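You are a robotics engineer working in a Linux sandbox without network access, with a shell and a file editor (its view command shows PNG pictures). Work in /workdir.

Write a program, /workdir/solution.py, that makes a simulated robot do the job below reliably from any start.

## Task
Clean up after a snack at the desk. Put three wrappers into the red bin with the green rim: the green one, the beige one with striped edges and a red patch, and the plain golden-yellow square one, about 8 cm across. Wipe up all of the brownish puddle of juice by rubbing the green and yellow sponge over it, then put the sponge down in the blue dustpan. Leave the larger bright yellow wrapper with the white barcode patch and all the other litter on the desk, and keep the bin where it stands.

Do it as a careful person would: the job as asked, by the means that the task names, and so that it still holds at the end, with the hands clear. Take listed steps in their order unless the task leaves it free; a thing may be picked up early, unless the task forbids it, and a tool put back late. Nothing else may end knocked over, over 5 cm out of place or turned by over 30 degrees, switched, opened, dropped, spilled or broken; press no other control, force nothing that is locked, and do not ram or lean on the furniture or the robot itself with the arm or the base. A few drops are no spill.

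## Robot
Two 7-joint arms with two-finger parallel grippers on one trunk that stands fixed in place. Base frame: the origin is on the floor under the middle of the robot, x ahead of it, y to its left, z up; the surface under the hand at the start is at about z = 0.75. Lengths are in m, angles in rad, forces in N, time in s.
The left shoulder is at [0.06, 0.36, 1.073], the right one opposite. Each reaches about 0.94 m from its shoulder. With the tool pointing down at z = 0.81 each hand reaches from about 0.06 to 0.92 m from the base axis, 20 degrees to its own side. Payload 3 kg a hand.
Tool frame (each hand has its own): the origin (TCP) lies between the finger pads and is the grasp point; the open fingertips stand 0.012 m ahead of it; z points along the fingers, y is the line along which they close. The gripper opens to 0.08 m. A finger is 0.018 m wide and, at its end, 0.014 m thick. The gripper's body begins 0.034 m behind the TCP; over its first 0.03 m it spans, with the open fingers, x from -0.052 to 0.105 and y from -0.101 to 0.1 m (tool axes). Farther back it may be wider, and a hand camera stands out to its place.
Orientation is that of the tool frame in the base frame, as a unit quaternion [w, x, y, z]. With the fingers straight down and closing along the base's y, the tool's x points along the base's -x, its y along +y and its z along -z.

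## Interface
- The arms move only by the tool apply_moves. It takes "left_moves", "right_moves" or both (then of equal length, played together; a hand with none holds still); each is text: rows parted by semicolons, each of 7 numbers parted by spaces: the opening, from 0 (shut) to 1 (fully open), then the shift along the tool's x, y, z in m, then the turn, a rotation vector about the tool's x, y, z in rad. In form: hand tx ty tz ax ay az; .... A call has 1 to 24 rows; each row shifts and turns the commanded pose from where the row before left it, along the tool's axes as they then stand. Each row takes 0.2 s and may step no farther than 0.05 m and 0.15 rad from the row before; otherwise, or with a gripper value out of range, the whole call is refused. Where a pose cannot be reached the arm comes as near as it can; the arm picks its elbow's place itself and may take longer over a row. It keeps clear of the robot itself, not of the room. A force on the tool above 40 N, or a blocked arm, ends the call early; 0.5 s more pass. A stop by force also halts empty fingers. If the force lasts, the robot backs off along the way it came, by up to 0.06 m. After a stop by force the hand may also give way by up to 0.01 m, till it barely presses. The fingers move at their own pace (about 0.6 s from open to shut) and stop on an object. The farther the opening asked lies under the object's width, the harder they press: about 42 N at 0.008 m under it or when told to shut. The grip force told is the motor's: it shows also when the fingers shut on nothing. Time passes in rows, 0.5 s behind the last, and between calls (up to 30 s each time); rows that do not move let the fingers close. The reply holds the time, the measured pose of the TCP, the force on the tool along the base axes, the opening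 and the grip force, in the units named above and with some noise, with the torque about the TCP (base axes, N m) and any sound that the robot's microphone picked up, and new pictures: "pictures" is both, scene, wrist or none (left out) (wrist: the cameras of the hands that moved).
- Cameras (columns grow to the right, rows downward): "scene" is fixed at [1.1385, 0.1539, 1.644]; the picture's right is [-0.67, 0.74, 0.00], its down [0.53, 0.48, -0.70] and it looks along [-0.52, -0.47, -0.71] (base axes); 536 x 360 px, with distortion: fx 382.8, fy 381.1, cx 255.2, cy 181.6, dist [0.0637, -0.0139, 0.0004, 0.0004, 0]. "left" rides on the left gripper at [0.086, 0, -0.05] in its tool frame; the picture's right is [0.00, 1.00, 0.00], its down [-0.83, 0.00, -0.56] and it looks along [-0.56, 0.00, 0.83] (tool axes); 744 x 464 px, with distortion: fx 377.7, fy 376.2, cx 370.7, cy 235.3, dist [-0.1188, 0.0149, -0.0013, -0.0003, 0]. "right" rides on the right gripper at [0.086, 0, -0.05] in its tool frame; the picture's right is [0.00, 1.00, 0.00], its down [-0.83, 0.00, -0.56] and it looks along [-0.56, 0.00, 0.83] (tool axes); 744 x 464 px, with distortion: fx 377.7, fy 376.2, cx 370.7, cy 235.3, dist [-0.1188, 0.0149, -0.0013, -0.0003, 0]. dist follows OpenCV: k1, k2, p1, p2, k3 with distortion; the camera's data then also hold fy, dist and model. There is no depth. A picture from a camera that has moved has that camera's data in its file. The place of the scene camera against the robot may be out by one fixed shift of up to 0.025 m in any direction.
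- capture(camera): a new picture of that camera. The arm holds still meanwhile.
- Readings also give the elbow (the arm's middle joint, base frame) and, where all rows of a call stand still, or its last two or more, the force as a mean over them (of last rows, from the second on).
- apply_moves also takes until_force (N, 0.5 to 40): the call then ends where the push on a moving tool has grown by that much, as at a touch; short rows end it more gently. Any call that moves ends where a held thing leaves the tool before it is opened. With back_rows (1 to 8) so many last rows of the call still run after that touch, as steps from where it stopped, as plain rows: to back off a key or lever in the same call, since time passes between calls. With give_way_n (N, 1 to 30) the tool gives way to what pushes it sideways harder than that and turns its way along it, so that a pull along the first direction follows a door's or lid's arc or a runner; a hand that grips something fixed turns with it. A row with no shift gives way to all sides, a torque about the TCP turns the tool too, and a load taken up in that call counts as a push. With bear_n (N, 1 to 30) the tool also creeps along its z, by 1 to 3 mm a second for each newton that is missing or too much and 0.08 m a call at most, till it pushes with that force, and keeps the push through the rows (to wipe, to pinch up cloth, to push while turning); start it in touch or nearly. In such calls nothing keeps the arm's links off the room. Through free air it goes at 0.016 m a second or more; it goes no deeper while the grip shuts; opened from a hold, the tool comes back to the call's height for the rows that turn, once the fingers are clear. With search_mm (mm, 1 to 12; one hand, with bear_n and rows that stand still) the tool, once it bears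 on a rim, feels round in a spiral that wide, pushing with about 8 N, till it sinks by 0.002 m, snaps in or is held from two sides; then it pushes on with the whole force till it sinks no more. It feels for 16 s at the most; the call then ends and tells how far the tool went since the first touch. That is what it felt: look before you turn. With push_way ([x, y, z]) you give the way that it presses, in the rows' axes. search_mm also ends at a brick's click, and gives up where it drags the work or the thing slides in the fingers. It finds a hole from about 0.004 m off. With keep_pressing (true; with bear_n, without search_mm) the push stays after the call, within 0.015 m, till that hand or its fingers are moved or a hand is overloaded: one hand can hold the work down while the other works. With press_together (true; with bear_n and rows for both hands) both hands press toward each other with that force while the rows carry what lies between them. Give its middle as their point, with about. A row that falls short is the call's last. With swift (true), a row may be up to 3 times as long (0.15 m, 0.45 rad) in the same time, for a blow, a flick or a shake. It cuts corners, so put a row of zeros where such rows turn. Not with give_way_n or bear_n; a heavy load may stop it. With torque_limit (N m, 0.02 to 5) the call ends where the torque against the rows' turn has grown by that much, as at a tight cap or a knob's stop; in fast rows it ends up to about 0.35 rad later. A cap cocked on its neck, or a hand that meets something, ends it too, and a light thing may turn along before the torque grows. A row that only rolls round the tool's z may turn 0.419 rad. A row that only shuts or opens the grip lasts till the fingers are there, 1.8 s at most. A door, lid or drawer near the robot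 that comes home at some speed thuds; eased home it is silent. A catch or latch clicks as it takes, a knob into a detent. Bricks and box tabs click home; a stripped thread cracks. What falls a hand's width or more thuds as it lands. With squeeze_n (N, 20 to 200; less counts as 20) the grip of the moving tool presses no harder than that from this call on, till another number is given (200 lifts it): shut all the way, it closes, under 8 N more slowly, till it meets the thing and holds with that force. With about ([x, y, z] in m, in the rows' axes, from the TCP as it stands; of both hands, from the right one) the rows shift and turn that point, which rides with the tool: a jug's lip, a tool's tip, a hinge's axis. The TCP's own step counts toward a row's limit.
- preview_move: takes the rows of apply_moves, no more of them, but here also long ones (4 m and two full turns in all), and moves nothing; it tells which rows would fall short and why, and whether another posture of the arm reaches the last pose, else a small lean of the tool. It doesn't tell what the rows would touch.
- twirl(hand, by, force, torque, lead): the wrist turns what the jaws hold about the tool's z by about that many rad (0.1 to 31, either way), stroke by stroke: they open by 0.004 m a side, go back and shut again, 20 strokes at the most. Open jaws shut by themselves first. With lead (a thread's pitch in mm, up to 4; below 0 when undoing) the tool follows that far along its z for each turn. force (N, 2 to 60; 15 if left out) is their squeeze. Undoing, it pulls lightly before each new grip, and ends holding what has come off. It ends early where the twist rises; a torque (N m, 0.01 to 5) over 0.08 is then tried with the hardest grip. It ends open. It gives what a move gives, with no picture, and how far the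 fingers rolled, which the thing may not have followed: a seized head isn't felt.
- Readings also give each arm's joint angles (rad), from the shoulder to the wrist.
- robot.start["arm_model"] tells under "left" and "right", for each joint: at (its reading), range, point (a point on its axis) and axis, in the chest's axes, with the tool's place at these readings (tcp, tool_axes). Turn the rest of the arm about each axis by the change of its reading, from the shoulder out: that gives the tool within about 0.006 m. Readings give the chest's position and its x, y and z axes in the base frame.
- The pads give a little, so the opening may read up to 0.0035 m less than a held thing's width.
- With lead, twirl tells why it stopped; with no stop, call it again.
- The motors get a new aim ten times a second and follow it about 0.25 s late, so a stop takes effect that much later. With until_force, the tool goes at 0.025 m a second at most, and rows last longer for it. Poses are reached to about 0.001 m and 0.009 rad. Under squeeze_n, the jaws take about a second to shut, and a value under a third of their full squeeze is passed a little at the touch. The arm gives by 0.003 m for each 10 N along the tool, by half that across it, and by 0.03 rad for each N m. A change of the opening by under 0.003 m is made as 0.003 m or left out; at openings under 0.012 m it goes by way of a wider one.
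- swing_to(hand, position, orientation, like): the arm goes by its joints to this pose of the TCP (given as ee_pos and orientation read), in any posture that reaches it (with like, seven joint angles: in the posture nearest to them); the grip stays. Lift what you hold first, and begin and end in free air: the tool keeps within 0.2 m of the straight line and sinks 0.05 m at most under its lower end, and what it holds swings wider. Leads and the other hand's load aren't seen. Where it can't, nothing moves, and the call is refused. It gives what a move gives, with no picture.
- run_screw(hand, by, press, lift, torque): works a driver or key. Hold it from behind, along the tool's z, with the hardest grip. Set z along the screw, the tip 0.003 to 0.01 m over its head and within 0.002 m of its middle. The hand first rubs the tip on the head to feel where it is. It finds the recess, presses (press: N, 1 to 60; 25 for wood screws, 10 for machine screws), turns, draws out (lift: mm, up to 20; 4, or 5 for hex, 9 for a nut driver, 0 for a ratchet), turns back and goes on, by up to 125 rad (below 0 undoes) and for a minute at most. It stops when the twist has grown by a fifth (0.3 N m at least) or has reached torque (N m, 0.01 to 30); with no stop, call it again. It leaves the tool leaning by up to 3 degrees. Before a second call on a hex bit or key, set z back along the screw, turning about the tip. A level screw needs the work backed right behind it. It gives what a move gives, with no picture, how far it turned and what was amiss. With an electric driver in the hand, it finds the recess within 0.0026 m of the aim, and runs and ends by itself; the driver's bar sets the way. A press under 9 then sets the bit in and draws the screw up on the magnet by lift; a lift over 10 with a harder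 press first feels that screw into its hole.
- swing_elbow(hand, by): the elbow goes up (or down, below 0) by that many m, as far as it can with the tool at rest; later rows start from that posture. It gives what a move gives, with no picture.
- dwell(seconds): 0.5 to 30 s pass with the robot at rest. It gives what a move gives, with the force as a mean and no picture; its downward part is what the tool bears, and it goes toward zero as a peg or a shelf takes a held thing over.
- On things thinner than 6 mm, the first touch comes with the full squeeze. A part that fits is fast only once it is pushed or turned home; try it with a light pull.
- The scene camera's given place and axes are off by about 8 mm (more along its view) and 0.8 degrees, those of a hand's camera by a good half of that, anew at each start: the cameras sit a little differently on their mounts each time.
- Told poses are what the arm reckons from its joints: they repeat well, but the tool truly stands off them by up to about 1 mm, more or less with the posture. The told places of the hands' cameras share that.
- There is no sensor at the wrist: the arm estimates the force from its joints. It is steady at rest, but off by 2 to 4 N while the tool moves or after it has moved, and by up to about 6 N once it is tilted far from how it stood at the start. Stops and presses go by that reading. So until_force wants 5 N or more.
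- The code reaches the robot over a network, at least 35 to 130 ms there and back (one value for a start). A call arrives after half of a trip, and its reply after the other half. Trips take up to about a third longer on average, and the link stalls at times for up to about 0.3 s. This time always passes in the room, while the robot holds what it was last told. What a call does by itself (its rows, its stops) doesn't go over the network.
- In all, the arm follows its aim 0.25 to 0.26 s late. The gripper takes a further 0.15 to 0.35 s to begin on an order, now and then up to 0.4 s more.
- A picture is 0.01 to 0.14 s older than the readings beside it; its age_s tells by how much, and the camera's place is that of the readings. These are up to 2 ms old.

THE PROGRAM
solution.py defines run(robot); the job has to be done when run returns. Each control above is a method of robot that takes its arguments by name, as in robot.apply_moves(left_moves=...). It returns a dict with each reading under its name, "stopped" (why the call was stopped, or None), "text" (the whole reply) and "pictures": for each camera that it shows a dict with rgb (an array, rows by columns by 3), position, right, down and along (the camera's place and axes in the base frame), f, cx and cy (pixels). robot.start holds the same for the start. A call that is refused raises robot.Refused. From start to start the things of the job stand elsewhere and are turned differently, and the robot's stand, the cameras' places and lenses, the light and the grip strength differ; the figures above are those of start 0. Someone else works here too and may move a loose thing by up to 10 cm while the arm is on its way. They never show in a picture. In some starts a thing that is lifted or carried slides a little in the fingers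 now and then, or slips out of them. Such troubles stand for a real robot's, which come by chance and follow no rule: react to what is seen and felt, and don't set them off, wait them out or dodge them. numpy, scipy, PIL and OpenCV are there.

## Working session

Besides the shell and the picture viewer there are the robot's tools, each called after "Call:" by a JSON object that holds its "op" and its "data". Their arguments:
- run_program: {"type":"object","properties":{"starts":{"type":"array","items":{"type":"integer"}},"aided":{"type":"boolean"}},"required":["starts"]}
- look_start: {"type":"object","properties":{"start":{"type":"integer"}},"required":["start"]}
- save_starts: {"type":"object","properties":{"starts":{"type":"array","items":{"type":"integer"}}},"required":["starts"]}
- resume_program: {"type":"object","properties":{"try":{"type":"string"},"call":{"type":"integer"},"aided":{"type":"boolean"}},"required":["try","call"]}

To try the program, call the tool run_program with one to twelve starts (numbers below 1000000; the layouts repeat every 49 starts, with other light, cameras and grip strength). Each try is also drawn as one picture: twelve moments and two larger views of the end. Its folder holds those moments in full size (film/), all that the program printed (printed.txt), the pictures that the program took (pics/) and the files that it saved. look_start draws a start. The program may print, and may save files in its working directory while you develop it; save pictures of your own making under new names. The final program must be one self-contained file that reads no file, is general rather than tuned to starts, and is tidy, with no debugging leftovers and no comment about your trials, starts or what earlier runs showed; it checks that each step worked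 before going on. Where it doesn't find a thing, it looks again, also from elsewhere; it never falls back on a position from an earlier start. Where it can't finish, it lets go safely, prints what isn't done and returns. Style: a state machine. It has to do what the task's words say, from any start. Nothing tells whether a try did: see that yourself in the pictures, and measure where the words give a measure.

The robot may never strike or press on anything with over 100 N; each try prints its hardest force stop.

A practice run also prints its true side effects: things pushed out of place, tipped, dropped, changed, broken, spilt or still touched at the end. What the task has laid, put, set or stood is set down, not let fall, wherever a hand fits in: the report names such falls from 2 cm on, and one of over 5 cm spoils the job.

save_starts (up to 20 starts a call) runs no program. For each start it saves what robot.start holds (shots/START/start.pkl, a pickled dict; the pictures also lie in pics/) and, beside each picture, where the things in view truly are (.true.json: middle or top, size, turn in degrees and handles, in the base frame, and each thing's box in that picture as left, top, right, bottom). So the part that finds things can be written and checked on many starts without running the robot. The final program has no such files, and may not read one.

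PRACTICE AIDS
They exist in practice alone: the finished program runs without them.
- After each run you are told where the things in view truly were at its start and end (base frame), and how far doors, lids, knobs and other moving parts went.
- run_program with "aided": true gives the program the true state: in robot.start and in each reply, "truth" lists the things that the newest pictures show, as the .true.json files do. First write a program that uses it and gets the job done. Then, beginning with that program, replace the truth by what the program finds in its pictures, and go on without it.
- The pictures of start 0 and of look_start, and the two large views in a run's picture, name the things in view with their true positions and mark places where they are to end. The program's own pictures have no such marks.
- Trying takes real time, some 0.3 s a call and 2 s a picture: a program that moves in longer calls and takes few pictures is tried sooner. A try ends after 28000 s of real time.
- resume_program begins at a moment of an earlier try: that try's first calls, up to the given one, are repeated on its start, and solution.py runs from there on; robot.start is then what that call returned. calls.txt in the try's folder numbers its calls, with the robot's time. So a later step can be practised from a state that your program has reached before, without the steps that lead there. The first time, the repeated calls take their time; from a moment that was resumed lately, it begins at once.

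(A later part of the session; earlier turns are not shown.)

```bash
cd /workdir; cat dev/p2_see.py; cat dev/p9_dev.py
```

```text
# -------------------------------------------------------------------------------------- sight

UNSEEN, PLAIN, BARE, RED, GREEN, TEAL, YELLOW, BEIGE, BROWN, BLUE, PINK, PALE = range(12)

# Hue (degrees), saturation and brightness once the bare desk has been made white.
COLOURS = [
    (BEIGE, (25, 75), (0.13, 0.42), (0.95, 9)),
    (BEIGE, (25, 110), (0.06, 0.42), (1.25, 9)),
    (RED, (335, 372), (0.45, 1), (0.10, 9)),
    (GREEN, (85, 162), (0.24, 1), (0.15, 9)),
    (TEAL, (162, 194), (0.20, 1), (0.35, 9)),
    (YELLOW, (38, 72), (0.42, 1), (0.45, 9)),
    (BROWN, (17, 38), (0.33, 1), (0.45, 9)),
    (BLUE, (194, 230), (0.34, 1), (0.25, 9)),
    (PINK, (295, 340), (0.24, 0.6), (0.90, 9)),
]

# A chart is a picture redrawn on a level plane: its rows run along x, its columns along y.
CELL = 0.002
CHART_ORIGIN = np.array([0.1, -0.9])
CHART = CHART_ORIGIN + CELL * np.stack(np.mgrid[:600, :750], axis=-1).astype(np.float32)


def disc(radius):
    size = 2 * int(round(radius / CELL)) + 1
    return cv2.getStructuringElement(cv2.MORPH_ELLIPSE, (size, size))


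def grown(mask, radius):
    return cv2.dilate(mask.astype(np.uint8), disc(radius)) > 0


def shrunk(mask, radius):
    return cv2.erode(mask.astype(np.uint8), disc(radius)) > 0


def blobs(mask, least_area):
    """The connected parts of a chart mask, the largest first."""
    _, index, stats, _ = cv2.connectedComponentsWithStats(mask.astype(np.uint8))
    areas = stats[1:, cv2.CC_STAT_AREA] * CELL ** 2
    return [index == k + 1 for k in np.argsort(-areas) if areas[k] >= least_area]


def convex(mask):
    hull = np.zeros(mask.shape, np.uint8)
    cv2.fillConvexPoly(hull, cv2.convexHull(cv2.findNonZero(mask.astype(np.uint8))), 1)
    return hull > 0


def corners(low, high):
    return np.stack(combinations(*zip(low, high)), axis=1)


class View:
    """One picture of a hand camera, its pixels labelled by colour."""

    def __init__(self, picture, opening, load=None):
        self.camera = picture
        self.eye = np.array(picture["position"], float)
        self.rgb = cv2.GaussianBlur(picture["rgb"].astype(np.float32), (0, 0), 0.8) + 1
        self.free = self._free_of_hand(opening, load)
        grey = self.rgb.mean(axis=2)
        spread = cv2.blur(grey ** 2, (9, 9)) - cv2.blur(grey, (9, 9)) ** 2
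        self.smooth = spread < (0.05 * grey) ** 2 + 4
        self.hsv = self.labels = None
        self._lookup = {}

    def _free_of_hand(self, opening, load):
        """The pixels that neither the fingers nor what they hold can cover."""
        inner = opening / 2 - 0.006
        shapes = [np.vstack([
            corners([-0.014, side * inner, -0.012], [0.014, side * (inner + 0.026), 0.017]),
            corners([-0.014, side * inner, -0.034], [0.014, side * (inner + 0.042), -0.015])])
            for side in (-1, 1)]
        if load is not None:
            shapes.append(load.outline(0.006))
        sine, cosine = np.sin(CAMERA_SLANT), np.cos(CAMERA_SLANT)
        to_camera = np.array([[0, 1, 0], [-cosine, 0, -sine], [-sine, 0, cosine]])
        free = np.ones(self.rgb.shape[:2], np.uint8)
        for shape in shapes:
            outline = self._pixels((shape - CAMERA_PLACE) @ to_camera.T)
            cv2.fillConvexPoly(free, cv2.convexHull(outline.astype(np.int32)), 0)
        return free > 0

    def _pixels(self, local):
        k1, k2, p1, p2, k3 = (float(k) for k in self.camera["dist"])
        depth = np.maximum(local[..., 2], 1e-3)
        x, y = np.clip(local[..., 0] / depth, -2, 2), np.clip(local[..., 1] / depth, -2, 2)
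        r2 = x * x + y * y
        scale = np.maximum(1 + r2 * (k1 + r2 * (k2 + r2 * k3)), 0.7)
        across = x * scale + 2 * p1 * x * y + p2 * (r2 + 2 * x * x)
        down = y * scale + p1 * (r2 + 2 * y * y) + 2 * p2 * x * y
        return np.stack([self.camera["cx"] + self.camera["f"] * across,
                         self.camera["cy"] + self.camera["fy"] * down], axis=-1)

    def chart(self, image, z=DESK):
        """A pixel image redrawn on the plane at height z, 0 where the picture does not reach."""
        if z not in self._lookup:
            axes = np.array([self.camera[k] for k in ("right", "down", "along")], np.float32)
            local = ((CHART - self.eye[:2].astype(np.float32)) @ axes[:, :2].T
                     + np.float32(z - self.eye[2]) * axes[:, 2])
            pixels = self._pixels(local).astype(np.float32)
            pixels[local[..., 2] < 0.02] = -10
            self._lookup[z] = pixels
        if image.dtype == bool:
            return self.chart(image.astype(np.uint8), z) > 0
        return cv2.remap(image, self._lookup[z], None, cv2.INTER_NEAREST)

    def label(self, desk_colour):
        self.hsv = cv2.cvtColor(self.rgb / np.float32(desk_colour), cv2.COLOR_RGB2HSV)
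        hue, saturation, value = cv2.split(self.hsv)
        self.labels = np.full(hue.shape, PLAIN, np.uint8)
        self.labels[value > 1.25] = PALE
        self.labels[self.smooth & (saturation < 0.14) & (value > 0.68) & (value < 1.6)] = BARE
        for colour, hues, saturations, values in COLOURS:
            self.labels[((hue - hues[0]) % 360 < hues[1] - hues[0])
                        & (saturation > saturations[0]) & (saturation <= saturations[1])
                        & (value > values[0]) & (value < values[1])] = colour
        self.labels[~self.free] = UNSEEN

    def behind(self, centre, radius, bottom, top):
        """The part of the desk's chart that an upright cylinder covers or hides."""
        rays = CHART - self.eye[:2].astype(np.float32)
        to_centre = (centre[:2] - self.eye[:2]).astype(np.float32)
        first, last = ((self.eye[2] - z) / (self.eye[2] - DESK) for z in (top, bottom))
        share = np.clip(rays @ to_centre / ((rays * rays).sum(axis=2) + 1e-9), max(first, 0), last)
        return (np.linalg.norm(rays * share[..., None] - to_centre, axis=2) < radius) & (last > 0)


class Fit:
    """Matches a model, a list of convex parts with their colours, against a chart."""

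    def __init__(self, view, labels, z, seed, span):
        corner = np.maximum(((seed[:2] - span - CHART_ORIGIN) / CELL).astype(int), 0)
        size = int(2 * span / CELL)
        self.window = np.s_[corner[0]:corner[0] + size, corner[1]:corner[1] + size]
        self.origin = CHART_ORIGIN + corner * CELL
        self.labels, self.eye, self.z = labels[self.window], view.eye, z
        self.seen = self.labels != UNSEEN

    def draw(self, parts, pose):
        canvas = np.zeros(self.labels.shape, np.uint8)
        cosine, sine = np.cos(pose[2]), np.sin(pose[2])
        for points, colour in parts:
            level = points[:, :2] @ [[cosine, sine], [-sine, cosine]] + pose[:2] - self.eye[:2]
            stretch = (self.eye[2] - self.z) / np.maximum(self.eye[2] - points[:, 2:], 0.01)
            cells = (self.eye[:2] + level * stretch - self.origin)[:, ::-1] / CELL
            cv2.fillConvexPoly(canvas, cv2.convexHull(np.int32(cells * 16)), colour, shift=4)
        return canvas

    def tally(self, parts, pose):
        """How many cells agree with the model, how many are in view, and how many it has."""
        canvas = self.draw(parts, pose)
        coloured = canvas > PLAIN
        return (np.count_nonzero(coloured & (canvas == self.labels)),
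                np.count_nonzero(coloured & self.seen), np.count_nonzero(coloured))

    def cost(self, parts, pose):
        agree, in_view, _ = self.tally(parts, pose)
        return in_view - 2 * agree

    def best(self, parts, starts, keep=3):
        """The best pose, the share of the model that agrees, and the share that is in view."""
        def refine(pose):
            simplex = np.vstack([pose, pose + np.diag([0.012, 0.012, 0.15])])
            return optimize.minimize(lambda p: self.cost(parts, p), pose, method="Nelder-Mead",
                                     options={"initial_simplex": simplex, "xatol": 1e-3,
                                              "fatol": 1, "maxfev": 150})

        starts = sorted(starts, key=lambda pose: self.cost(parts, pose))[:keep]
        pose = refine(min(map(refine, starts), key=lambda found: found.fun).x).x
        agree, in_view, whole = self.tally(parts, pose)
        return pose, agree / max(in_view, 1), in_view / max(whole, 1)

    def silhouette(self, parts, pose):
        mask = np.zeros(CHART.shape[:2], bool)
        mask[self.window] = self.draw(parts, pose) > 0
        return mask


@dataclass
class Sighting:
    """Where a thing was seen; `doubt` grows with the range and with how much of it was hidden."""
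    centre: np.ndarray
    doubt: float
    whole: bool = True
    yaw: float = 0.0
    half: np.ndarray = None
    mask: np.ndarray = field(default=None, repr=False)


def sighting(view, centre, share_seen, **more):
    reach = np.linalg.norm(centre - view.eye)
    doubt = 0.002 + 0.012 * reach ** 2 / (view.eye[2] - centre[2]) + 0.03 * (1 - share_seen)
    return Sighting(centre, doubt, share_seen > 0.9, **more)


def starts_around(seed, offsets, yaws):
    x, y, yaw = combinations(offsets, offsets, yaws)
    return list(np.stack([seed[0] + x, seed[1] + y, yaw], axis=1))


def find_bin(view):
    if view.eye[2] < BIN_TOP + 0.07:
        return None
    labels = view.chart(view.labels, BIN_TOP)
    radii = np.hypot(*np.mgrid[-30:31, -30:31]) * 2 * CELL
    rim, mouth = (radii > BIN_MOUTH) & (radii < BIN_RIM), radii < BIN_MOUTH
    match = sum(cv2.filter2D(np.float32(labels[::2, ::2] == colour), -1, shape / shape.sum())
                for colour, shape in ((GREEN, rim), (RED, mouth)))
    if match.max() < 0.7:
        return None
    seed = CHART[::2, ::2][np.unravel_index(match.argmax(), match.shape)]
    circles = [(0.072, DESK), (0.095, BIN_TOP - 0.028), (BIN_RIM, BIN_TOP - 0.026),
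               (0.108, BIN_TOP - 0.005), (BIN_MOUTH, BIN_TOP - 0.005)]
    foot, neck, skirt, crown, inner = (ring((0, 0), r, z, 0.02) for r, z in circles)
    parts = [(np.vstack([foot, neck]), RED), (np.vstack([skirt, crown]), GREEN), (inner, RED)]
    fit = Fit(view, labels, BIN_TOP, seed, 0.16)
    pose, agreement, share = fit.best(parts, starts_around(seed, [0.0], [0.0]))
    if agreement < 0.7 or share < 0.4:
        return None
    return sighting(view, at_height(pose, BIN_TOP), share)


def find_tumbler(view):
    """The tall tumbler, by its pink cap."""
    if view.eye[2] < CAP_HEIGHT + 0.12:
        return None
    labels = view.chart(view.labels, CAP_HEIGHT)
    for cap in blobs(shrunk(labels == PINK, 0.006), 0.0002):
        if cap.sum() * CELL ** 2 < 0.004 and (labels[grown(cap, 0.06)] == TEAL).sum() > 40:
            share = np.mean(labels[grown(cap, 0.02)] != UNSEEN)
            return sighting(view, at_height(CHART[cap].mean(axis=0), CAP_HEIGHT), share)
    return None


def find_rail(view):
    """The rail along the desk's back, by the straight lower edge of the reddish board above it."""
    if view.eye[2] < RAIL_TOP + 0.25:
        return None
    labels = view.chart(view.labels, RAIL_TOP)
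    redness = view.chart(np.log(view.rgb[..., 0] / view.rgb[..., 1]), RAIL_TOP)
    plain = np.isin(labels, (PLAIN, BARE, BEIGE, PALE))[::2, ::2]
    points, redness = CHART[::2, ::2][plain], redness[::2, ::2][plain]
    best = (0.1, None)
    for yaw in np.linspace(-0.3, 0.3, 31):
        rows = ((points @ heading(yaw)[:2] + 0.5) / (2 * CELL)).astype(int)
        count, total = (ndimage.uniform_filter1d(np.bincount(rows, weights, 500).astype(float), 5)
                        for weights in (None, redness))
        mean = total / np.maximum(count, 1)
        step = np.where(np.minimum(count[6:], count[:-6]) > 60, mean[6:] - mean[:-6], 0)
        if step.max() > best[0]:
            edge = points[np.abs(rows - step.argmax() - 3) <= 1].mean(axis=0)
            front = at_height(edge, RAIL_TOP) - 0.042 * heading(yaw)
            best = (step.max(), sighting(view, front, 1.0, yaw=yaw))
    return best[1]


def pan_parts():
    (x, y), floor, top = PAN_HALF, DESK + PAN_FLOOR, DESK + PAN_WALL
    sides = [np.array([[-x, s, DESK], [-x, s, DESK + 0.008], [x - 0.028, s, top], [x, s, top],
                       [x, s, DESK]]) for s in (-y, y)]
    parts = [corners([-x + PAN_LIP, -y, floor], [x, y, floor]), corners([x, -y, DESK], [x, y, top]),
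             corners([x, -0.008, top - 0.019], [x + PAN_HANDLE, 0.008, top - 0.004]), *sides]
    return [(points, BLUE) for points in parts]


def find_pan(view, labels):
    for blob in blobs(shrunk(labels == BLUE, 0.004), 0.004)[:2]:
        seed = CHART[blob].mean(axis=0)
        fit = Fit(view, labels, DESK, seed, 0.26)
        starts = starts_around(seed, [-0.03, 0, 0.03], np.arange(0, 2 * np.pi, np.pi / 12))
        pose, agreement, share = fit.best(pan_parts(), starts, keep=6)
        mask = fit.silhouette(pan_parts(), pose)
        if agreement > 0.6 and share > 0.5 and mask[blob].mean() > 0.85:
            return sighting(view, at_height(pose, DESK), share, yaw=pose[2], mask=mask)
    return None


def sponge_models():
    """The sponge lying green side up, green side down, and on its long edge."""
    (x, y, z), pad = SPONGE_HALF, 0.007
    top = DESK + 2 * z
    upright = [(corners([-x, -y, DESK], [x, y, top]), YELLOW),
               (corners([-x, -y, top - pad], [x, y, top]), GREEN)]
    flipped = [(corners([-x, -y, DESK], [x, y, DESK + pad]), GREEN),
               (corners([-x, -y, DESK + pad], [x, y, top]), YELLOW)]
    foam = (corners([-x, -z, DESK], [x, z - pad, DESK + 2 * y]), YELLOW)
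    scourer = (corners([-x, z - pad, DESK], [x, z, DESK + 2 * y]), GREEN)
    on_edge = SPONGE_HALF[[0, 2, 1]]
    return [(upright, SPONGE_HALF), (flipped, SPONGE_HALF),
            ([foam, scourer], on_edge), ([scourer, foam], on_edge)]


def find_sponge(view, labels):
    """The sponge is the box of its size whose faces are evenly coloured, unlike crumpled foil."""
    labels = np.where(labels == BEIGE, YELLOW, labels)
    coloured = np.isin(labels, (GREEN, YELLOW))
    even = coloured & view.chart(view.smooth)
    best = (0.0, None)
    for blob in blobs(shrunk(even, 0.004), 0.0005)[:3]:
        seed = CHART[blob].mean(axis=0)
        fit = Fit(view, labels, DESK, seed, 0.14)
        under = seed + (view.eye[:2] - seed) * 2 * SPONGE_HALF[2] / (view.eye[2] - DESK)
        starts = starts_around(under, [-0.012, 0, 0.012], np.arange(0, 2 * np.pi, np.pi / 8))
        for parts, half in sponge_models():
            pose, agreement, share = fit.best(parts, starts, keep=2)
            mask = fit.silhouette(parts, pose)
            fringe = grown(mask, 0.010) & ~grown(mask, 0.004) & (labels != UNSEEN)
            quality = agreement - 0.5 * coloured[fringe].sum() / max(fringe.sum(), 1)
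            if quality > max(best[0], 0.72) and share > 0.6:
                best = (quality, sighting(view, at_height(pose, DESK + half[2]), share,
                                          yaw=pose[2], half=half, mask=mask))
            if quality > 0.85 and share > 0.6:
                return best[1]
    return best[1]


def flat_sighting(view, labels, mask):
    share = 1 - 2 * np.mean(labels[grown(mask, 0.006) & ~mask] == UNSEEN)
    centre = CHART[mask].mean(axis=0)
    centre += (view.eye[:2] - centre) * 0.005 / (view.eye[2] - DESK)
    return sighting(view, at_height(centre, DESK), share, mask=mask)


def patches(view, labels, colours, gap):
    """Flat patches of these colours, bridged over gaps, each with its area."""
    mask = shrunk(grown(np.isin(labels, colours), gap), gap)
    for blob in blobs(grown(shrunk(mask, 0.004), 0.004), 0.001):
        yield flat_sighting(view, labels, convex(blob)), convex(blob).sum() * CELL ** 2


def find_flat_things(view, labels):
    """The wrappers and the puddle. A yellow wrapper is told from the other by its size."""
    found = {}
    saturation = view.chart(view.hsv[..., 1].copy())
    for thing, area in patches(view, labels, (GREEN,), 0.006):
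        if 0.0018 < area < 0.0052 and thing.whole:
            found.setdefault("green wrapper", thing)
    for thing, area in patches(view, labels, (YELLOW,), 0.004):
        if 0.0066 < area < 0.013:
            found.setdefault("large wrapper", thing)
        elif 0.0024 < area < 0.006 and thing.whole and np.median(saturation[thing.mask]) > 0.62:
            found.setdefault("golden wrapper", thing)
    for ground in ((BEIGE, PALE), (BEIGE,)):
        for thing, area in patches(view, labels, (TEAL, RED, *ground), 0.008):
            teal, red, beige = (np.mean(labels[thing.mask] == c) for c in (TEAL, RED, BEIGE))
            marks = sum((0.015 < teal < 0.4, 0.015 < red < 0.4, beige > 0.2))
            if 0.003 < area < 0.013 and marks >= 2:
                found.setdefault("beige wrapper", thing)
    for thing, area in patches(view, labels, (BROWN,), 0.002):
        if area < 0.02 and np.mean(labels[thing.mask] == BROWN) > 0.7:
            found.setdefault("puddle", thing)
    return found


def bin_contents(view, mouth):
    """The area of each colour that shows through the bin's mouth."""
    inside = level_distance(CHART, mouth) < BIN_MOUTH - 0.014
    return np.bincount(view.chart(view.labels, BIN_TOP)[inside], minlength=PALE + 1) * CELL ** 2


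def juice_left(view, labels, stain):
    """Where a stain's place is still browner than the desk around it, and what was not in view."""
    visible = shrunk(labels != UNSEEN, 0.004)
    around = grown(stain.mask, 0.035) & ~grown(stain.mask, 0.012) & (labels == BARE)
    if not around.any():
        return np.zeros_like(visible), stain.mask
    brownness = cv2.blur(view.chart(np.log(view.rgb[..., 0] / view.rgb[..., 2])), (3, 3))
    film = (brownness > np.median(brownness[around]) + 0.04) & visible & grown(stain.mask, 0.012)
    return grown(shrunk(film, 0.004), 0.004), stain.mask & ~visible


class Scene:
    """What is known of the desk, kept up to date from every picture."""

    def __init__(self):
        self.things = {}
        self.bare = np.zeros(CHART.shape[:2], bool)
        self.desk_colour = {}

    def take_in(self, side, picture, opening, load=None):
        """Reads a picture; returns the view and the things that it shows."""
        view = View(picture, opening, load)
        view.label(self._desk_colour(side, view))
        seen = {}
        self._note(seen, "bin", find_bin(view))
        self._note(seen, "tumbler", find_tumbler(view))
        if "rail" not in self.things:
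            self._note(seen, "rail", find_rail(view))
        labels = self.desk_chart(view)
        self._note(seen, "dustpan", find_pan(view, labels))
        if "dustpan" in seen and seen["dustpan"].whole:
            self._note(seen, "rail", find_rail(view))
        self._note(seen, "sponge", find_sponge(view, labels))
        self.bare |= shrunk(labels == BARE, 0.01)
        if "sponge" in seen:
            labels[grown(seen["sponge"].mask, 0.004)] = PLAIN
        for name, thing in find_flat_things(view, labels).items():
            self._note(seen, name, thing)
        return view, seen

    def _desk_colour(self, side, view):
        """The colour of the bare desk in this picture, which stands for the light's colour."""
        colours = view.chart(view.rgb)
        usable = view.chart(view.smooth & view.free)
        if not self.bare.any():
            usable &= level_distance(CHART, view.eye + 0.25 * heading(0.0)) < 0.25
        else:
            usable &= self.bare
        if side in self.desk_colour:
            ratio = np.log(colours[usable] / self.desk_colour[side])
            usable[usable] = (np.ptp(ratio, axis=1) < 0.25) & (np.abs(ratio[:, 1]) < 0.6)
        if usable.sum() * CELL ** 2 > 0.004:
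            colour = np.median(colours[usable], axis=0)
            self.desk_colour.setdefault(side, colour)
            return colour
        return self.desk_colour.get(side, np.median(view.rgb[view.smooth], axis=0))

    def _note(self, seen, name, thing):
        """A sighting replaces the older one if it is surer, or if the thing has moved."""
        if thing is None:
            return
        seen[name], old = thing, self.things.get(name)
        moved = (old is not None and name not in ("rail", "tumbler")
                 and level_distance(old.centre, thing.centre) > old.doubt + thing.doubt)
        if old is None or moved or thing.doubt <= old.doubt:
            self.things[name] = thing

    def bare_now(self):
        """The part of the desk that was seen bare and that nothing has come to lie on since."""
        masks = [thing.mask for thing in self.things.values() if thing.mask is not None]
        return self.bare & ~np.any(masks, axis=0)

    def desk_chart(self, view):
        """The colour labels on the desk's plane, without what the tall things hide."""
        labels = view.chart(view.labels)
        for name, *cylinder in (("bin", 0.088, DESK, BIN_TOP), ("bin", 0.101, DESK + 0.08, BIN_TOP),
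                                ("bin", BIN_RIM + 0.006, BIN_TOP - 0.035, BIN_TOP),
                                ("tumbler", 0.07, DESK, CAP_HEIGHT + 0.04)):
            if name in self.things:
                labels[view.behind(self.things[name].centre, *cylinder)] = UNSEEN
        if "rail" in self.things:
            rail = self.things["rail"]
            ahead = heading(rail.yaw)[:2]
            gap = (rail.centre[:2] - view.eye[:2]) @ ahead
            stretch = (view.eye[2] - DESK) / max(view.eye[2] - DESK - 0.057, 0.01)
            labels[(CHART - view.eye[:2]) @ ahead > min(gap * stretch, gap + 0.1)] = UNSEEN
        return labels




# ======================= development logging (not part of the final file) =======================
import json as _json, time as _time, traceback as _tb
_log = open('log.txt', 'w')
def _say(*a):
    print(*a, file=_log, flush=True)
_NM = {'bin':'red bin','sponge':'sponge','green wrapper':'pea snack wrapper','golden wrapper':'toffee wrapper','beige wrapper':'cake wrapper','dustpan':'desk dustpan','tumbler':'pink star cap','large wrapper':'wafer wrapper'}
_T = {}; _job = []; _calls = [0]; _now = [0.0]
def _f(v, d=3): return '[' + ' '.join(f'{x:.{d}f}' for x in np.ravel(v)) + ']'
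def _truth(rep):
    t = rep.get('truth')
    if t is None: return
    if isinstance(t, dict) and 'things' in t: t = t['things']
    for x in t:
        old = _T.get(x['name'])
        held = _job and any(a.load is not None and _NM[a.load.name] == x['name'] for a in _job[0].arms)
        if old is not None and not held and np.linalg.norm(np.subtract(old['centre'], x['centre'])) > 0.003:
            _say('      TRUTH', x['name'], _f(old['centre']), '->', _f(x['centre']))
        _T[x['name']] = x
class _Robot:
    def __init__(s, r): s.r = r; s.start = r.start; s.Refused = r.Refused; _truth(r.start)
    def apply_moves(s, **kw):
        _calls[0] += 1
        rep = s.r.apply_moves(**kw); _truth(rep); _now[0] = rep['time']
        side = 'left' if 'left_moves' in kw else 'right'
        job = _job[0]; arm = job.arms[side == 'left']
        old, arm.reading = arm.reading, rep
        pts = job.obstacles(); P = arm.kinematics.forward(arm.read('joint angles'))
        Q, _ = arm.kinematics.solve(arm.pose[None])
        opts = {k: v for k, v in kw.items() if k not in ('pictures', side + '_moves')}
        _say('   #%d t%.1f %s n%d' % (_calls[0], rep['time'], side[0], kw[side + '_moves'].count(';') + 1), _f(arm.pose), 'F', _f(arm.read('ft_force'), 0), 'w%.4f g%.0f' % (arm.read('gripper_width'), arm.read('grasp_force')),
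             'clr %.0f/%.0f/%.0f' % tuple(1000 * min(0.099, c[0]) for c in (hand_clearance(arm.pose[None], arm.opening, pts), link_clearance(P, pts), link_clearance(Q, pts))),
             'q', _f(arm.read('joint angles'), 1), opts or '', (rep['stopped'] or '').replace('the force on the tool ','').split('(the read')[0].split('; the comm')[0].replace(' (%s hand)'%side,'').replace('changed by as much as was asked','touch'), *[l for l in rep['text'].split('\n') if 'sound' in l or 'short' in l])
        arm.reading = old
        return rep
    def capture(s, **kw):
        _calls[0] += 1
        rep = s.r.capture(**kw); _truth(rep); return rep
    def __getattr__(s, name):
        def call(**kw):
            _calls[0] += 1; rep = getattr(s.r, name)(**kw); _say('   #%d' % _calls[0], name, kw, rep.get('stopped')); return rep
        return call
_take_in = Scene.take_in
def _logged_take_in(self, side, picture, opening, load=None):
    view, seen = _take_in(self, side, picture, opening, load)
    out = []
    for n, t in seen.items():
        e = ''
        if _NM.get(n) in _T:
            c = np.array(_T[_NM[n]]['centre'])
            if n == 'dustpan': c = c - 0.05 * heading(np.radians(_T[_NM[n]]['yaw']))
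            e = ' e%.0f' % (1000 * level_distance(c, t.centre))
        out.append('%s%s%s%s' % (n.split()[0], _f(t.centre[:2]), e, '' if t.whole else ' part'))
    _say('  LOOK #%d' % _calls[0], side, 'eye', _f(view.eye, 2), '|', ', '.join(out))
    return view, seen
Scene.take_in = _logged_take_in
def _wrap_plan(name):
    f = globals()[name]
    def g(arm, *a, **k):
        t = _time.process_time(); p = f(arm, *a, **k)
        _say('  %s %s cost %.1f' % (name, arm.side[0], p.cost), _f(p.pose), {k: round(float(v), 3) for k, v in p.values.items()}, '%.1fs' % (_time.process_time() - t))
        return p
    globals()[name] = g
for _n in [n for n in list(globals()) if n.startswith('plan_')]: _wrap_plan(_n)
def _wrap_state(name):
    f = getattr(Cleanup, name)
    def g(self):
        if name != 'choose': _say(name.upper(), self.job, 't%.0f' % _now[0])
        try:
            return f(self)
        except Exception as e:
            _say('!! TROUBLE', name, repr(e)); raise
        finally:
            if getattr(self, 'debug', None) is not None: _say('  DEBUG', self.debug); self.debug = None
    setattr(Cleanup, name, g)
for _s in State:
    if _s is not State.DONE: _wrap_state(_s.name.lower())
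def run(robot):
    job = Cleanup(_Robot(robot)); _job.append(job)
    job.run()
    print('t=%.0f calls=%d cpu=%.0f' % (_now[0], _calls[0], _time.process_time()))
```

```bash
cd /workdir; ls runs/017_start1008 runs/017_start1008/film; for s in 1008; do echo == $s; cut -c1-220 runs/017_start$s/log.txt | grep -n -E "TRUTH|TROUBLE|^--|STATE|passed" | head -60; done; head -c 1500 runs/017_start1008/log.txt
```

```text
runs/017_start1008:
calls.txt
film
film.png
log.txt
pics
printed.txt
solution.py

runs/017_start1008/film:
00_0s.png
01_13s.png
02_27s.png
03_39s.png
04_50s.png
05_64s.png
06_85s.png
07_97s.png
08_115s.png
09_132s.png
10_154s.png
11_170s.png
== 1008
16:      TRUTH pea snack wrapper [0.519 -0.045 0.753] -> [0.514 -0.040 0.765]
24:      TRUTH pea snack wrapper [0.781 -0.235 0.933] -> [0.798 -0.243 0.761]
41:      TRUTH cake wrapper [0.776 -0.003 0.753] -> [0.773 -0.005 0.761]
49:      TRUTH cake wrapper [0.785 -0.235 0.931] -> [0.789 -0.231 0.764]
67:      TRUTH toffee wrapper [0.329 -0.035 0.757] -> [0.329 -0.035 0.754]
69:      TRUTH toffee wrapper [0.329 -0.035 0.754] -> [0.329 -0.037 0.761]
77:      TRUTH toffee wrapper [0.781 -0.230 0.930] -> [0.777 -0.210 0.774]
120:      TRUTH toffee wrapper [0.777 -0.211 0.775] -> [0.843 -0.243 0.773]
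121:      TRUTH red bin [0.785 -0.234 0.849] -> [0.866 -0.250 0.849]
122:      TRUTH pea snack wrapper [0.800 -0.243 0.758] -> [0.881 -0.246 0.758]
123:      TRUTH cake wrapper [0.790 -0.230 0.763] -> [0.864 -0.245 0.763]
124:      TRUTH green bin ring [0.785 -0.234 0.938] -> [0.866 -0.250 0.938]
SURVEY None t0
  LOOK #0 right eye [0.46 -0.37 1.23] | bin[0.780 -0.237] e6 part, rail[0.948 -0.222], dustpan[0.913 -0.470] e4, sponge[0.570 -0.176] e2, green[0.516 -0.046] e1, beige[0.770 -0.012] e11
  LOOK #0 left eye [0.43 0.03 1.26] | bin[0.787 -0.235] e2 part, tumbler[0.989 -0.089], sponge[0.572 -0.177] e4, green[0.517 -0.043] e2, large[0.473 -0.384] e10, beige[0.765 -0.013] e15
   #1 t4.0 l n13 [0.379 0.432 1.200 -0.000 0.002 -0.002] F [0 -0 1] w0.0801 g0 clr 99/99/99 q [0.2 -0.8 -0.3 2.4 -0.2 1.5 0.0]  
  plan_look r cost 0.0 [0.693 -0.206 1.292 0.059 0.103 0.006] {'ahead': 0.103, 'aside': -0.0, 'further': 0.997} 0.3s
   #2 t6.4 r n8 [0.692 -0.207 1.292 0.058 0.100 0.005] F [-1 0 0] w0.0801 g0 clr 99/99/99 q [0.1 0.3 0.1 1.1 -0.1 1.6 0.2]  
  LOOK #3 right eye [0.60 -0.21 1.33] | bin[0.782 -0.232] e4, tumbler[0.980 -0.085] e2, dustpan[0.915 -0.461] e7 part, beige[0.772 -0.009] e7
PINCH_WRAPPER green wrapper t6
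  plan_pinch r cost 0.0 [0.517 -0.043 0.764 -0.169 0.009 -0.002] {'lean': 0.009, 'ahead': -0.0, 'aside': -0.0} 0.3s
  plan_hover r cost 0.0 [0.517 -0.043 0.874 -0.169 0.009 -0.002] {'x': 0.0, 'y': 0.0, 'z': 0.11} 0.2s
   #4 t10.8 r n14 [0.517 -0.043 0.875 -0.168 0.018 -0.006] F [-1 -1 1] w0.0801 g0 clr 99/99/99 q [0.4 0.3 0.2 2.2 -0.1 0.6 0.9]  
  LOOK #5 right eye [0.43 -0.03 0.92] | sponge[0.566 -0.169] e6 part, green[0.512 -0.040] e7, beige[0.748 -0.018] e32 part
  plan_pinch r cost 0.0 [0.512 -0.040 0.764 -0.165 -0.002 0.000] {'lean': -0.002, 'ahead': -0.0, '
```

```bash
cd /workdir; sed -n 78,150p runs/017_start1008/log.txt | cut -c1-200
```

```text
   #42 t90.2 r n2 [0.780 -0.232 0.935 0.595 0.002 -0.001] F [-0 -1 1] w0.0798 g0 clr 17/99/99 q [0.0 0.7 0.2 1.4 -0.1 1.1 -0.3]  
   #43 t91.5 r n4 [0.779 -0.231 0.997 0.595 0.016 -0.004] F [-2 -0 -0] w0.0798 g0 clr 50/99/99 q [0.0 0.6 0.2 1.3 -0.1 1.2 -0.3]  
CHECK_BIN golden wrapper t92
  plan_look r cost 0.3 [0.728 -0.244 1.138 0.366 -0.222 -0.124] {'ahead': -0.251, 'aside': -0.036, 'further': 0.997} 0.3s
   #44 t93.7 r n5 [0.728 -0.245 1.138 0.371 -0.224 -0.120] F [2 -1 -0] w0.0798 g0 clr 99/99/99 q [0.1 0.7 0.1 0.9 -0.2 1.8 -0.2]  
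  LOOK #45 right eye [0.66 -0.27 1.21] | bin[0.779 -0.236] e6, dustpan[0.911 -0.463] e7 part, sponge[0.571 -0.175] e2
  DEBUG [  0.   11.6   0.  150.1   0.    0.6   2.3   6.1   9.4   0.    0.    1.4]
TAKE_SPONGE puddle t94
  plan_look r cost 0.0 [0.416 -0.224 0.990 0.373 -0.466 -0.182] {'ahead': -0.5, 'aside': -0.0, 'further': 0.99} 0.3s
   #46 t97.1 r n10 [0.416 -0.223 0.989 0.370 -0.466 -0.182] F [-0 -0 1] w0.0798 g0 clr 99/99/99 q [0.1 -0.1 0.2 2.3 0.0 1.4 -0.0]  
  LOOK #47 right eye [0.37 -0.24 1.07] | sponge[0.564 -0.177] e6 part, large[0.463 -0.385] e11, puddle[0.398 -0.233]
  plan_look r cost 0.6 [0.804 -0.459 1.036 -0.022 -0.093 -0.029] {'ahead': -0.092, 'aside': -0.031, 'further': 1.035} 0.4s
   #48 t101.9 r n14 [0.805 -0.458 1.037 -0.016 -0.090 -0.027] F [0 -0 -1] w0.0798 g0 clr 99/99/99 q [-0.1 0.8 0.0 0.9 -0.0 1.5 -0.1]  
  LOOK #49 right eye [0.72 -0.46 1.10] | dustpan[0.914 -0.468] e3
  plan_stow r cost 3.5 [0.897 -0.486 0.783 0.313 0.292 0.091] {'x': 0.001, 'y': 0.013, 'tilt': 0.138, 'roll': -0.003, 'lean': 0.168, 'offset': 0.016} 0.4s
  plan_stow l cost 400.5 [0.887 -0.468 0.787 -0.361 0.291 -0.138] {'x': 0.005, 'y': 0.009, 'tilt': -0.101, 'roll': -0.026, 'lean': 0.421, 'offset': 0.024} 0.4s
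  plan_sponge_grip r cost 0.2 [0.570 -0.190 0.776 1.493 0.032 0.158] {'roll': -0.019, 'lean': 0.16, 'offset': 0.015} 0.3s
  plan_hover r cost 0.5 [0.540 -0.188 0.885 1.493 0.032 0.158] {'x': -0.03, 'y': 0.002, 'z': 0.109} 0.3s
   #50 t108.2 r n14 [0.491 -0.236 0.885 1.486 0.029 0.152] F [-2 -2 1] w0.0798 g0 clr 99/99/99 q [-0.1 0.0 0.4 2.6 0.3 0.4 -1.5]  
   #51 t109.2 r n2 [0.540 -0.188 0.885 1.496 0.024 0.159] F [-2 -1 -1] w0.0798 g0 clr 27/99/99 q [-0.1 0.2 0.4 2.4 0.2 0.5 -1.3]  
  LOOK #52 right eye [0.53 -0.28 0.92] | sponge[0.566 -0.174] e3, puddle[0.408 -0.224] part
  plan_sponge_grip r cost 0.0 [0.565 -0.191 0.776 1.493 0.012 0.175] {'roll': 0.001, 'lean': 0.176, 'offset': 0.017} 0.3s
   #53 t111.4 r n5 [0.566 -0.191 0.807 1.494 0.015 0.178] F [-2 1 1] w0.0798 g0 clr 1/68/68 q [-0.1 0.5 0.4 2.3 0.1 0.3 -1.3]  
   #54 t113.5 r n8 [0.565 -0.191 0.776 1.494 0.015 0.178] F [-0 -0 1] w0.0798 g0 clr 0/55/55 q [-0.0 0.5 0.3 2.3 0.0 0.3 -1.3] {'until_force': 5.0} 
   #55 t115.3 r n2 [0.565 -0.191 0.776 1.493 0.015 0.178] F [-0 1 2] w0.0455 g5 clr 0/55/55 q [-0.0 0.5 0.3 2.3 0.0 0.3 -1.3] {'squeeze_n': 200} 
   #56 t116.5 r n3 [0.564 -0.191 0.816 1.494 0.015 0.178] F [-2 -1 -1] w0.0451 g5 clr 2/74/74 q [-0.1 0.4 0.4 2.3 0.1 0.4 -1.3]  
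WIPE puddle t116
  plan_wipe r cost 0.6 [0.404 -0.249 0.776 1.929 -0.062 0.165] {} 0.4s
   #57 t119.3 r n9 [0.405 -0.248 0.796 1.923 -0.055 0.163] F [0 0 0] w0.0451 g5 clr 65/99/99 q [-0.5 0.2 0.7 2.8 0.2 0.2 -1.9]  
   #58 t121.5 r n14 [0.404 -0.249 0.777 1.931 -0.066 0.165] F [-2 -1 2] w0.0455 g5 clr 46/99/99 q [-0.4 0.3 0.6 2.8 0.1 0.1 -1.8] {'until_force': 5.0} stopped in row 8: touch
   #59 t126.9 r n24 [0.399 -0.231 0.772 1.928 -0.059 0.165] F [0 1 4] w0.0455 g6 clr 39/99/99 q [-0.3 0.3 0.6 2.8 0.0 0.1 -1.7] {'bear_n': 6.0} 
   #60 t132.3 r n24 [0.397 -0.232 0.771 1.929 -0.063 0.163] F [-3 -2 3] w0.0455 g6 clr 39/99/99 q [-0.3 0.3 0.6 2.8 0.0 0.1 -1.7] {'bear_n': 6.0} 
   #61 t137.7 r n24 [0.399 -0.232 0.771 1.928 -0.059 0.165] F [2 1 6] w0.0455 g6 clr 38/99/99 q [-0.3 0.3 0.6 2.8 -0.0 0.1 -1.7] {'bear_n': 6.0} 
   #62 t143.1 r n24 [0.396 -0.232 0.770 1.925 -0.070 0.166] F [-2 -3 6] w0.0455 g6 clr 37/99/99 q [-0.4 0.3 0.6 2.8 -0.1 0.1 -1.7] {'bear_n': 6.0} 
   #63 t144.3 r n3 [0.397 -0.232 0.799 1.928 -0.069 0.165] F [-2 -0 -1] w0.0451 g4 clr 66/99/99 q [-0.6 0.2 0.8 2.8 0.0 0.2 -1.7]  
CHECK_PUDDLE puddle t144
  plan_look r cost 0.2 [0.463 -0.199 0.872 0.470 -0.202 -0.106] {'ahead': -0.228, 'aside': -0.003, 'further': 0.999} 0.3s
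   #64 t148.0 r n14 [0.463 -0.199 0.872 0.478 -0.200 -0.104] F [-0 -2 -0] w0.0451 g5 clr 99/99/99 q [-0.1 0.1 0.5 2.5 -0.1 0.8 0.0]  
  LOOK #65 right eye [0.40 -0.23 0.94] | large[0.464 -0.372] e21 part
  DEBUG (np.int64(0), np.int64(0), np.int64(1000))
STOW_SPONGE sponge t148
  plan_stow r cost 2.6 [0.894 -0.471 0.785 0.272 0.291 0.141] {'x': 0.003, 'y': -0.002, 'tilt': 0.142, 'roll': 0.058} 0.3s
      TRUTH toffee wrapper [0.777 -0.211 0.775] -> [0.843 -0.243 0.773]
      TRUTH red bin [0.785 -0.234 0.849] -> [0.866 -0.250 0.849]
      TRUTH pea snack wrapper [0.800 -0.243 0.758] -> [0.881 -0.246 0.758]
      TRUTH cake wrapper [0.790 -0.230 0.763] -> [0.864 -0.245 0.763]
      TRUTH green bin ring [0.785 -0.234 0.938] -> [0.866 -0.250 0.938]
   #66 t154.2 r n24 [0.859 -0.452 0.857 0.280 0.257 0.121] F [-1 1 0] w0.0451 g6 clr 19/62/59 q [-0.4 1.0 0.3 1.2 -0.2 0.7 -0.4]  
   #67 t155.5 r n2 [0.894 -0.471 0.855 0.270 0.290 0.133] F [-1 -0 0] w0.0451 g5 clr 13/63/62 q [-0.3 1.2 0.3 0.9 -0.2 0.9 -0.4]  
   #68 t156.7 r n3 [0.894 -0.470 0.797 0.279 0.288 0.144] F [-1 0 2] w0.0451 g5 clr 12/19/17 q [-0.3 1.3 0.3 0.8 -0.1 0.8 -0.5]  
   #69 t159.9 r n13 [0.895 -0.471 0.775 0.268 0.291 0.139] F [-0 0 4] w0.0455 g6 clr 0/8/5 q [-0.3 1.4 0.3 0.7 -0.1 0.8 -0.5] {'until_force': 5.0} 
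   #70 t162.1 r n2 [0.895 -0.471 0.776 0.268 0.289 0.140] F [-1 1 -0] w0.0745 g0 clr 1/9/6 q [-0.3 1.4 0.3 0.7 -0.1 0.8 -0.5]  
   #71 t163.2 r n3 [0.893 -0.471 0.808 0.268 0.289 0.140] F [-2 0 -2] w0.0745 g0 clr 10/28/25 q [-0.3 1.3 0.3 0.8 -0.1 0.8 -0.4]  
CHECK_DUSTPAN sponge t163
  plan_look r cost 0.5 [0.806 -0.457 1.008 0.053 -0.110 -0.080] {'ahead': -0.114, 'aside': -0.074, 'further': 1.058} 0.3s
   #72 t166.4 r n11 [0.807 -0.458 1.008 0.050 -0.106 -0.075] F [-1 -1 -1] w0.0801 g0 clr 78/99/99 q [-0.2 0.9 0.2 0.9 -0.2 1.5 -0.1]  
  LOOK #73 right eye [0.73 -0.46 1.07] | dustpan[0.912 -0.469] e5, sponge[0.910 -0.464] e4
FINISH sponge t166
   #74 t170.3 r n14 [0.380 -0.432 1.200 0.004 0.000 -0.002] F [-0 0 1] w0.0801 g0 clr 99/99/99 q [-0.4 -0.7 0.1 2.4 0.1 1.5 -0.3]  
```

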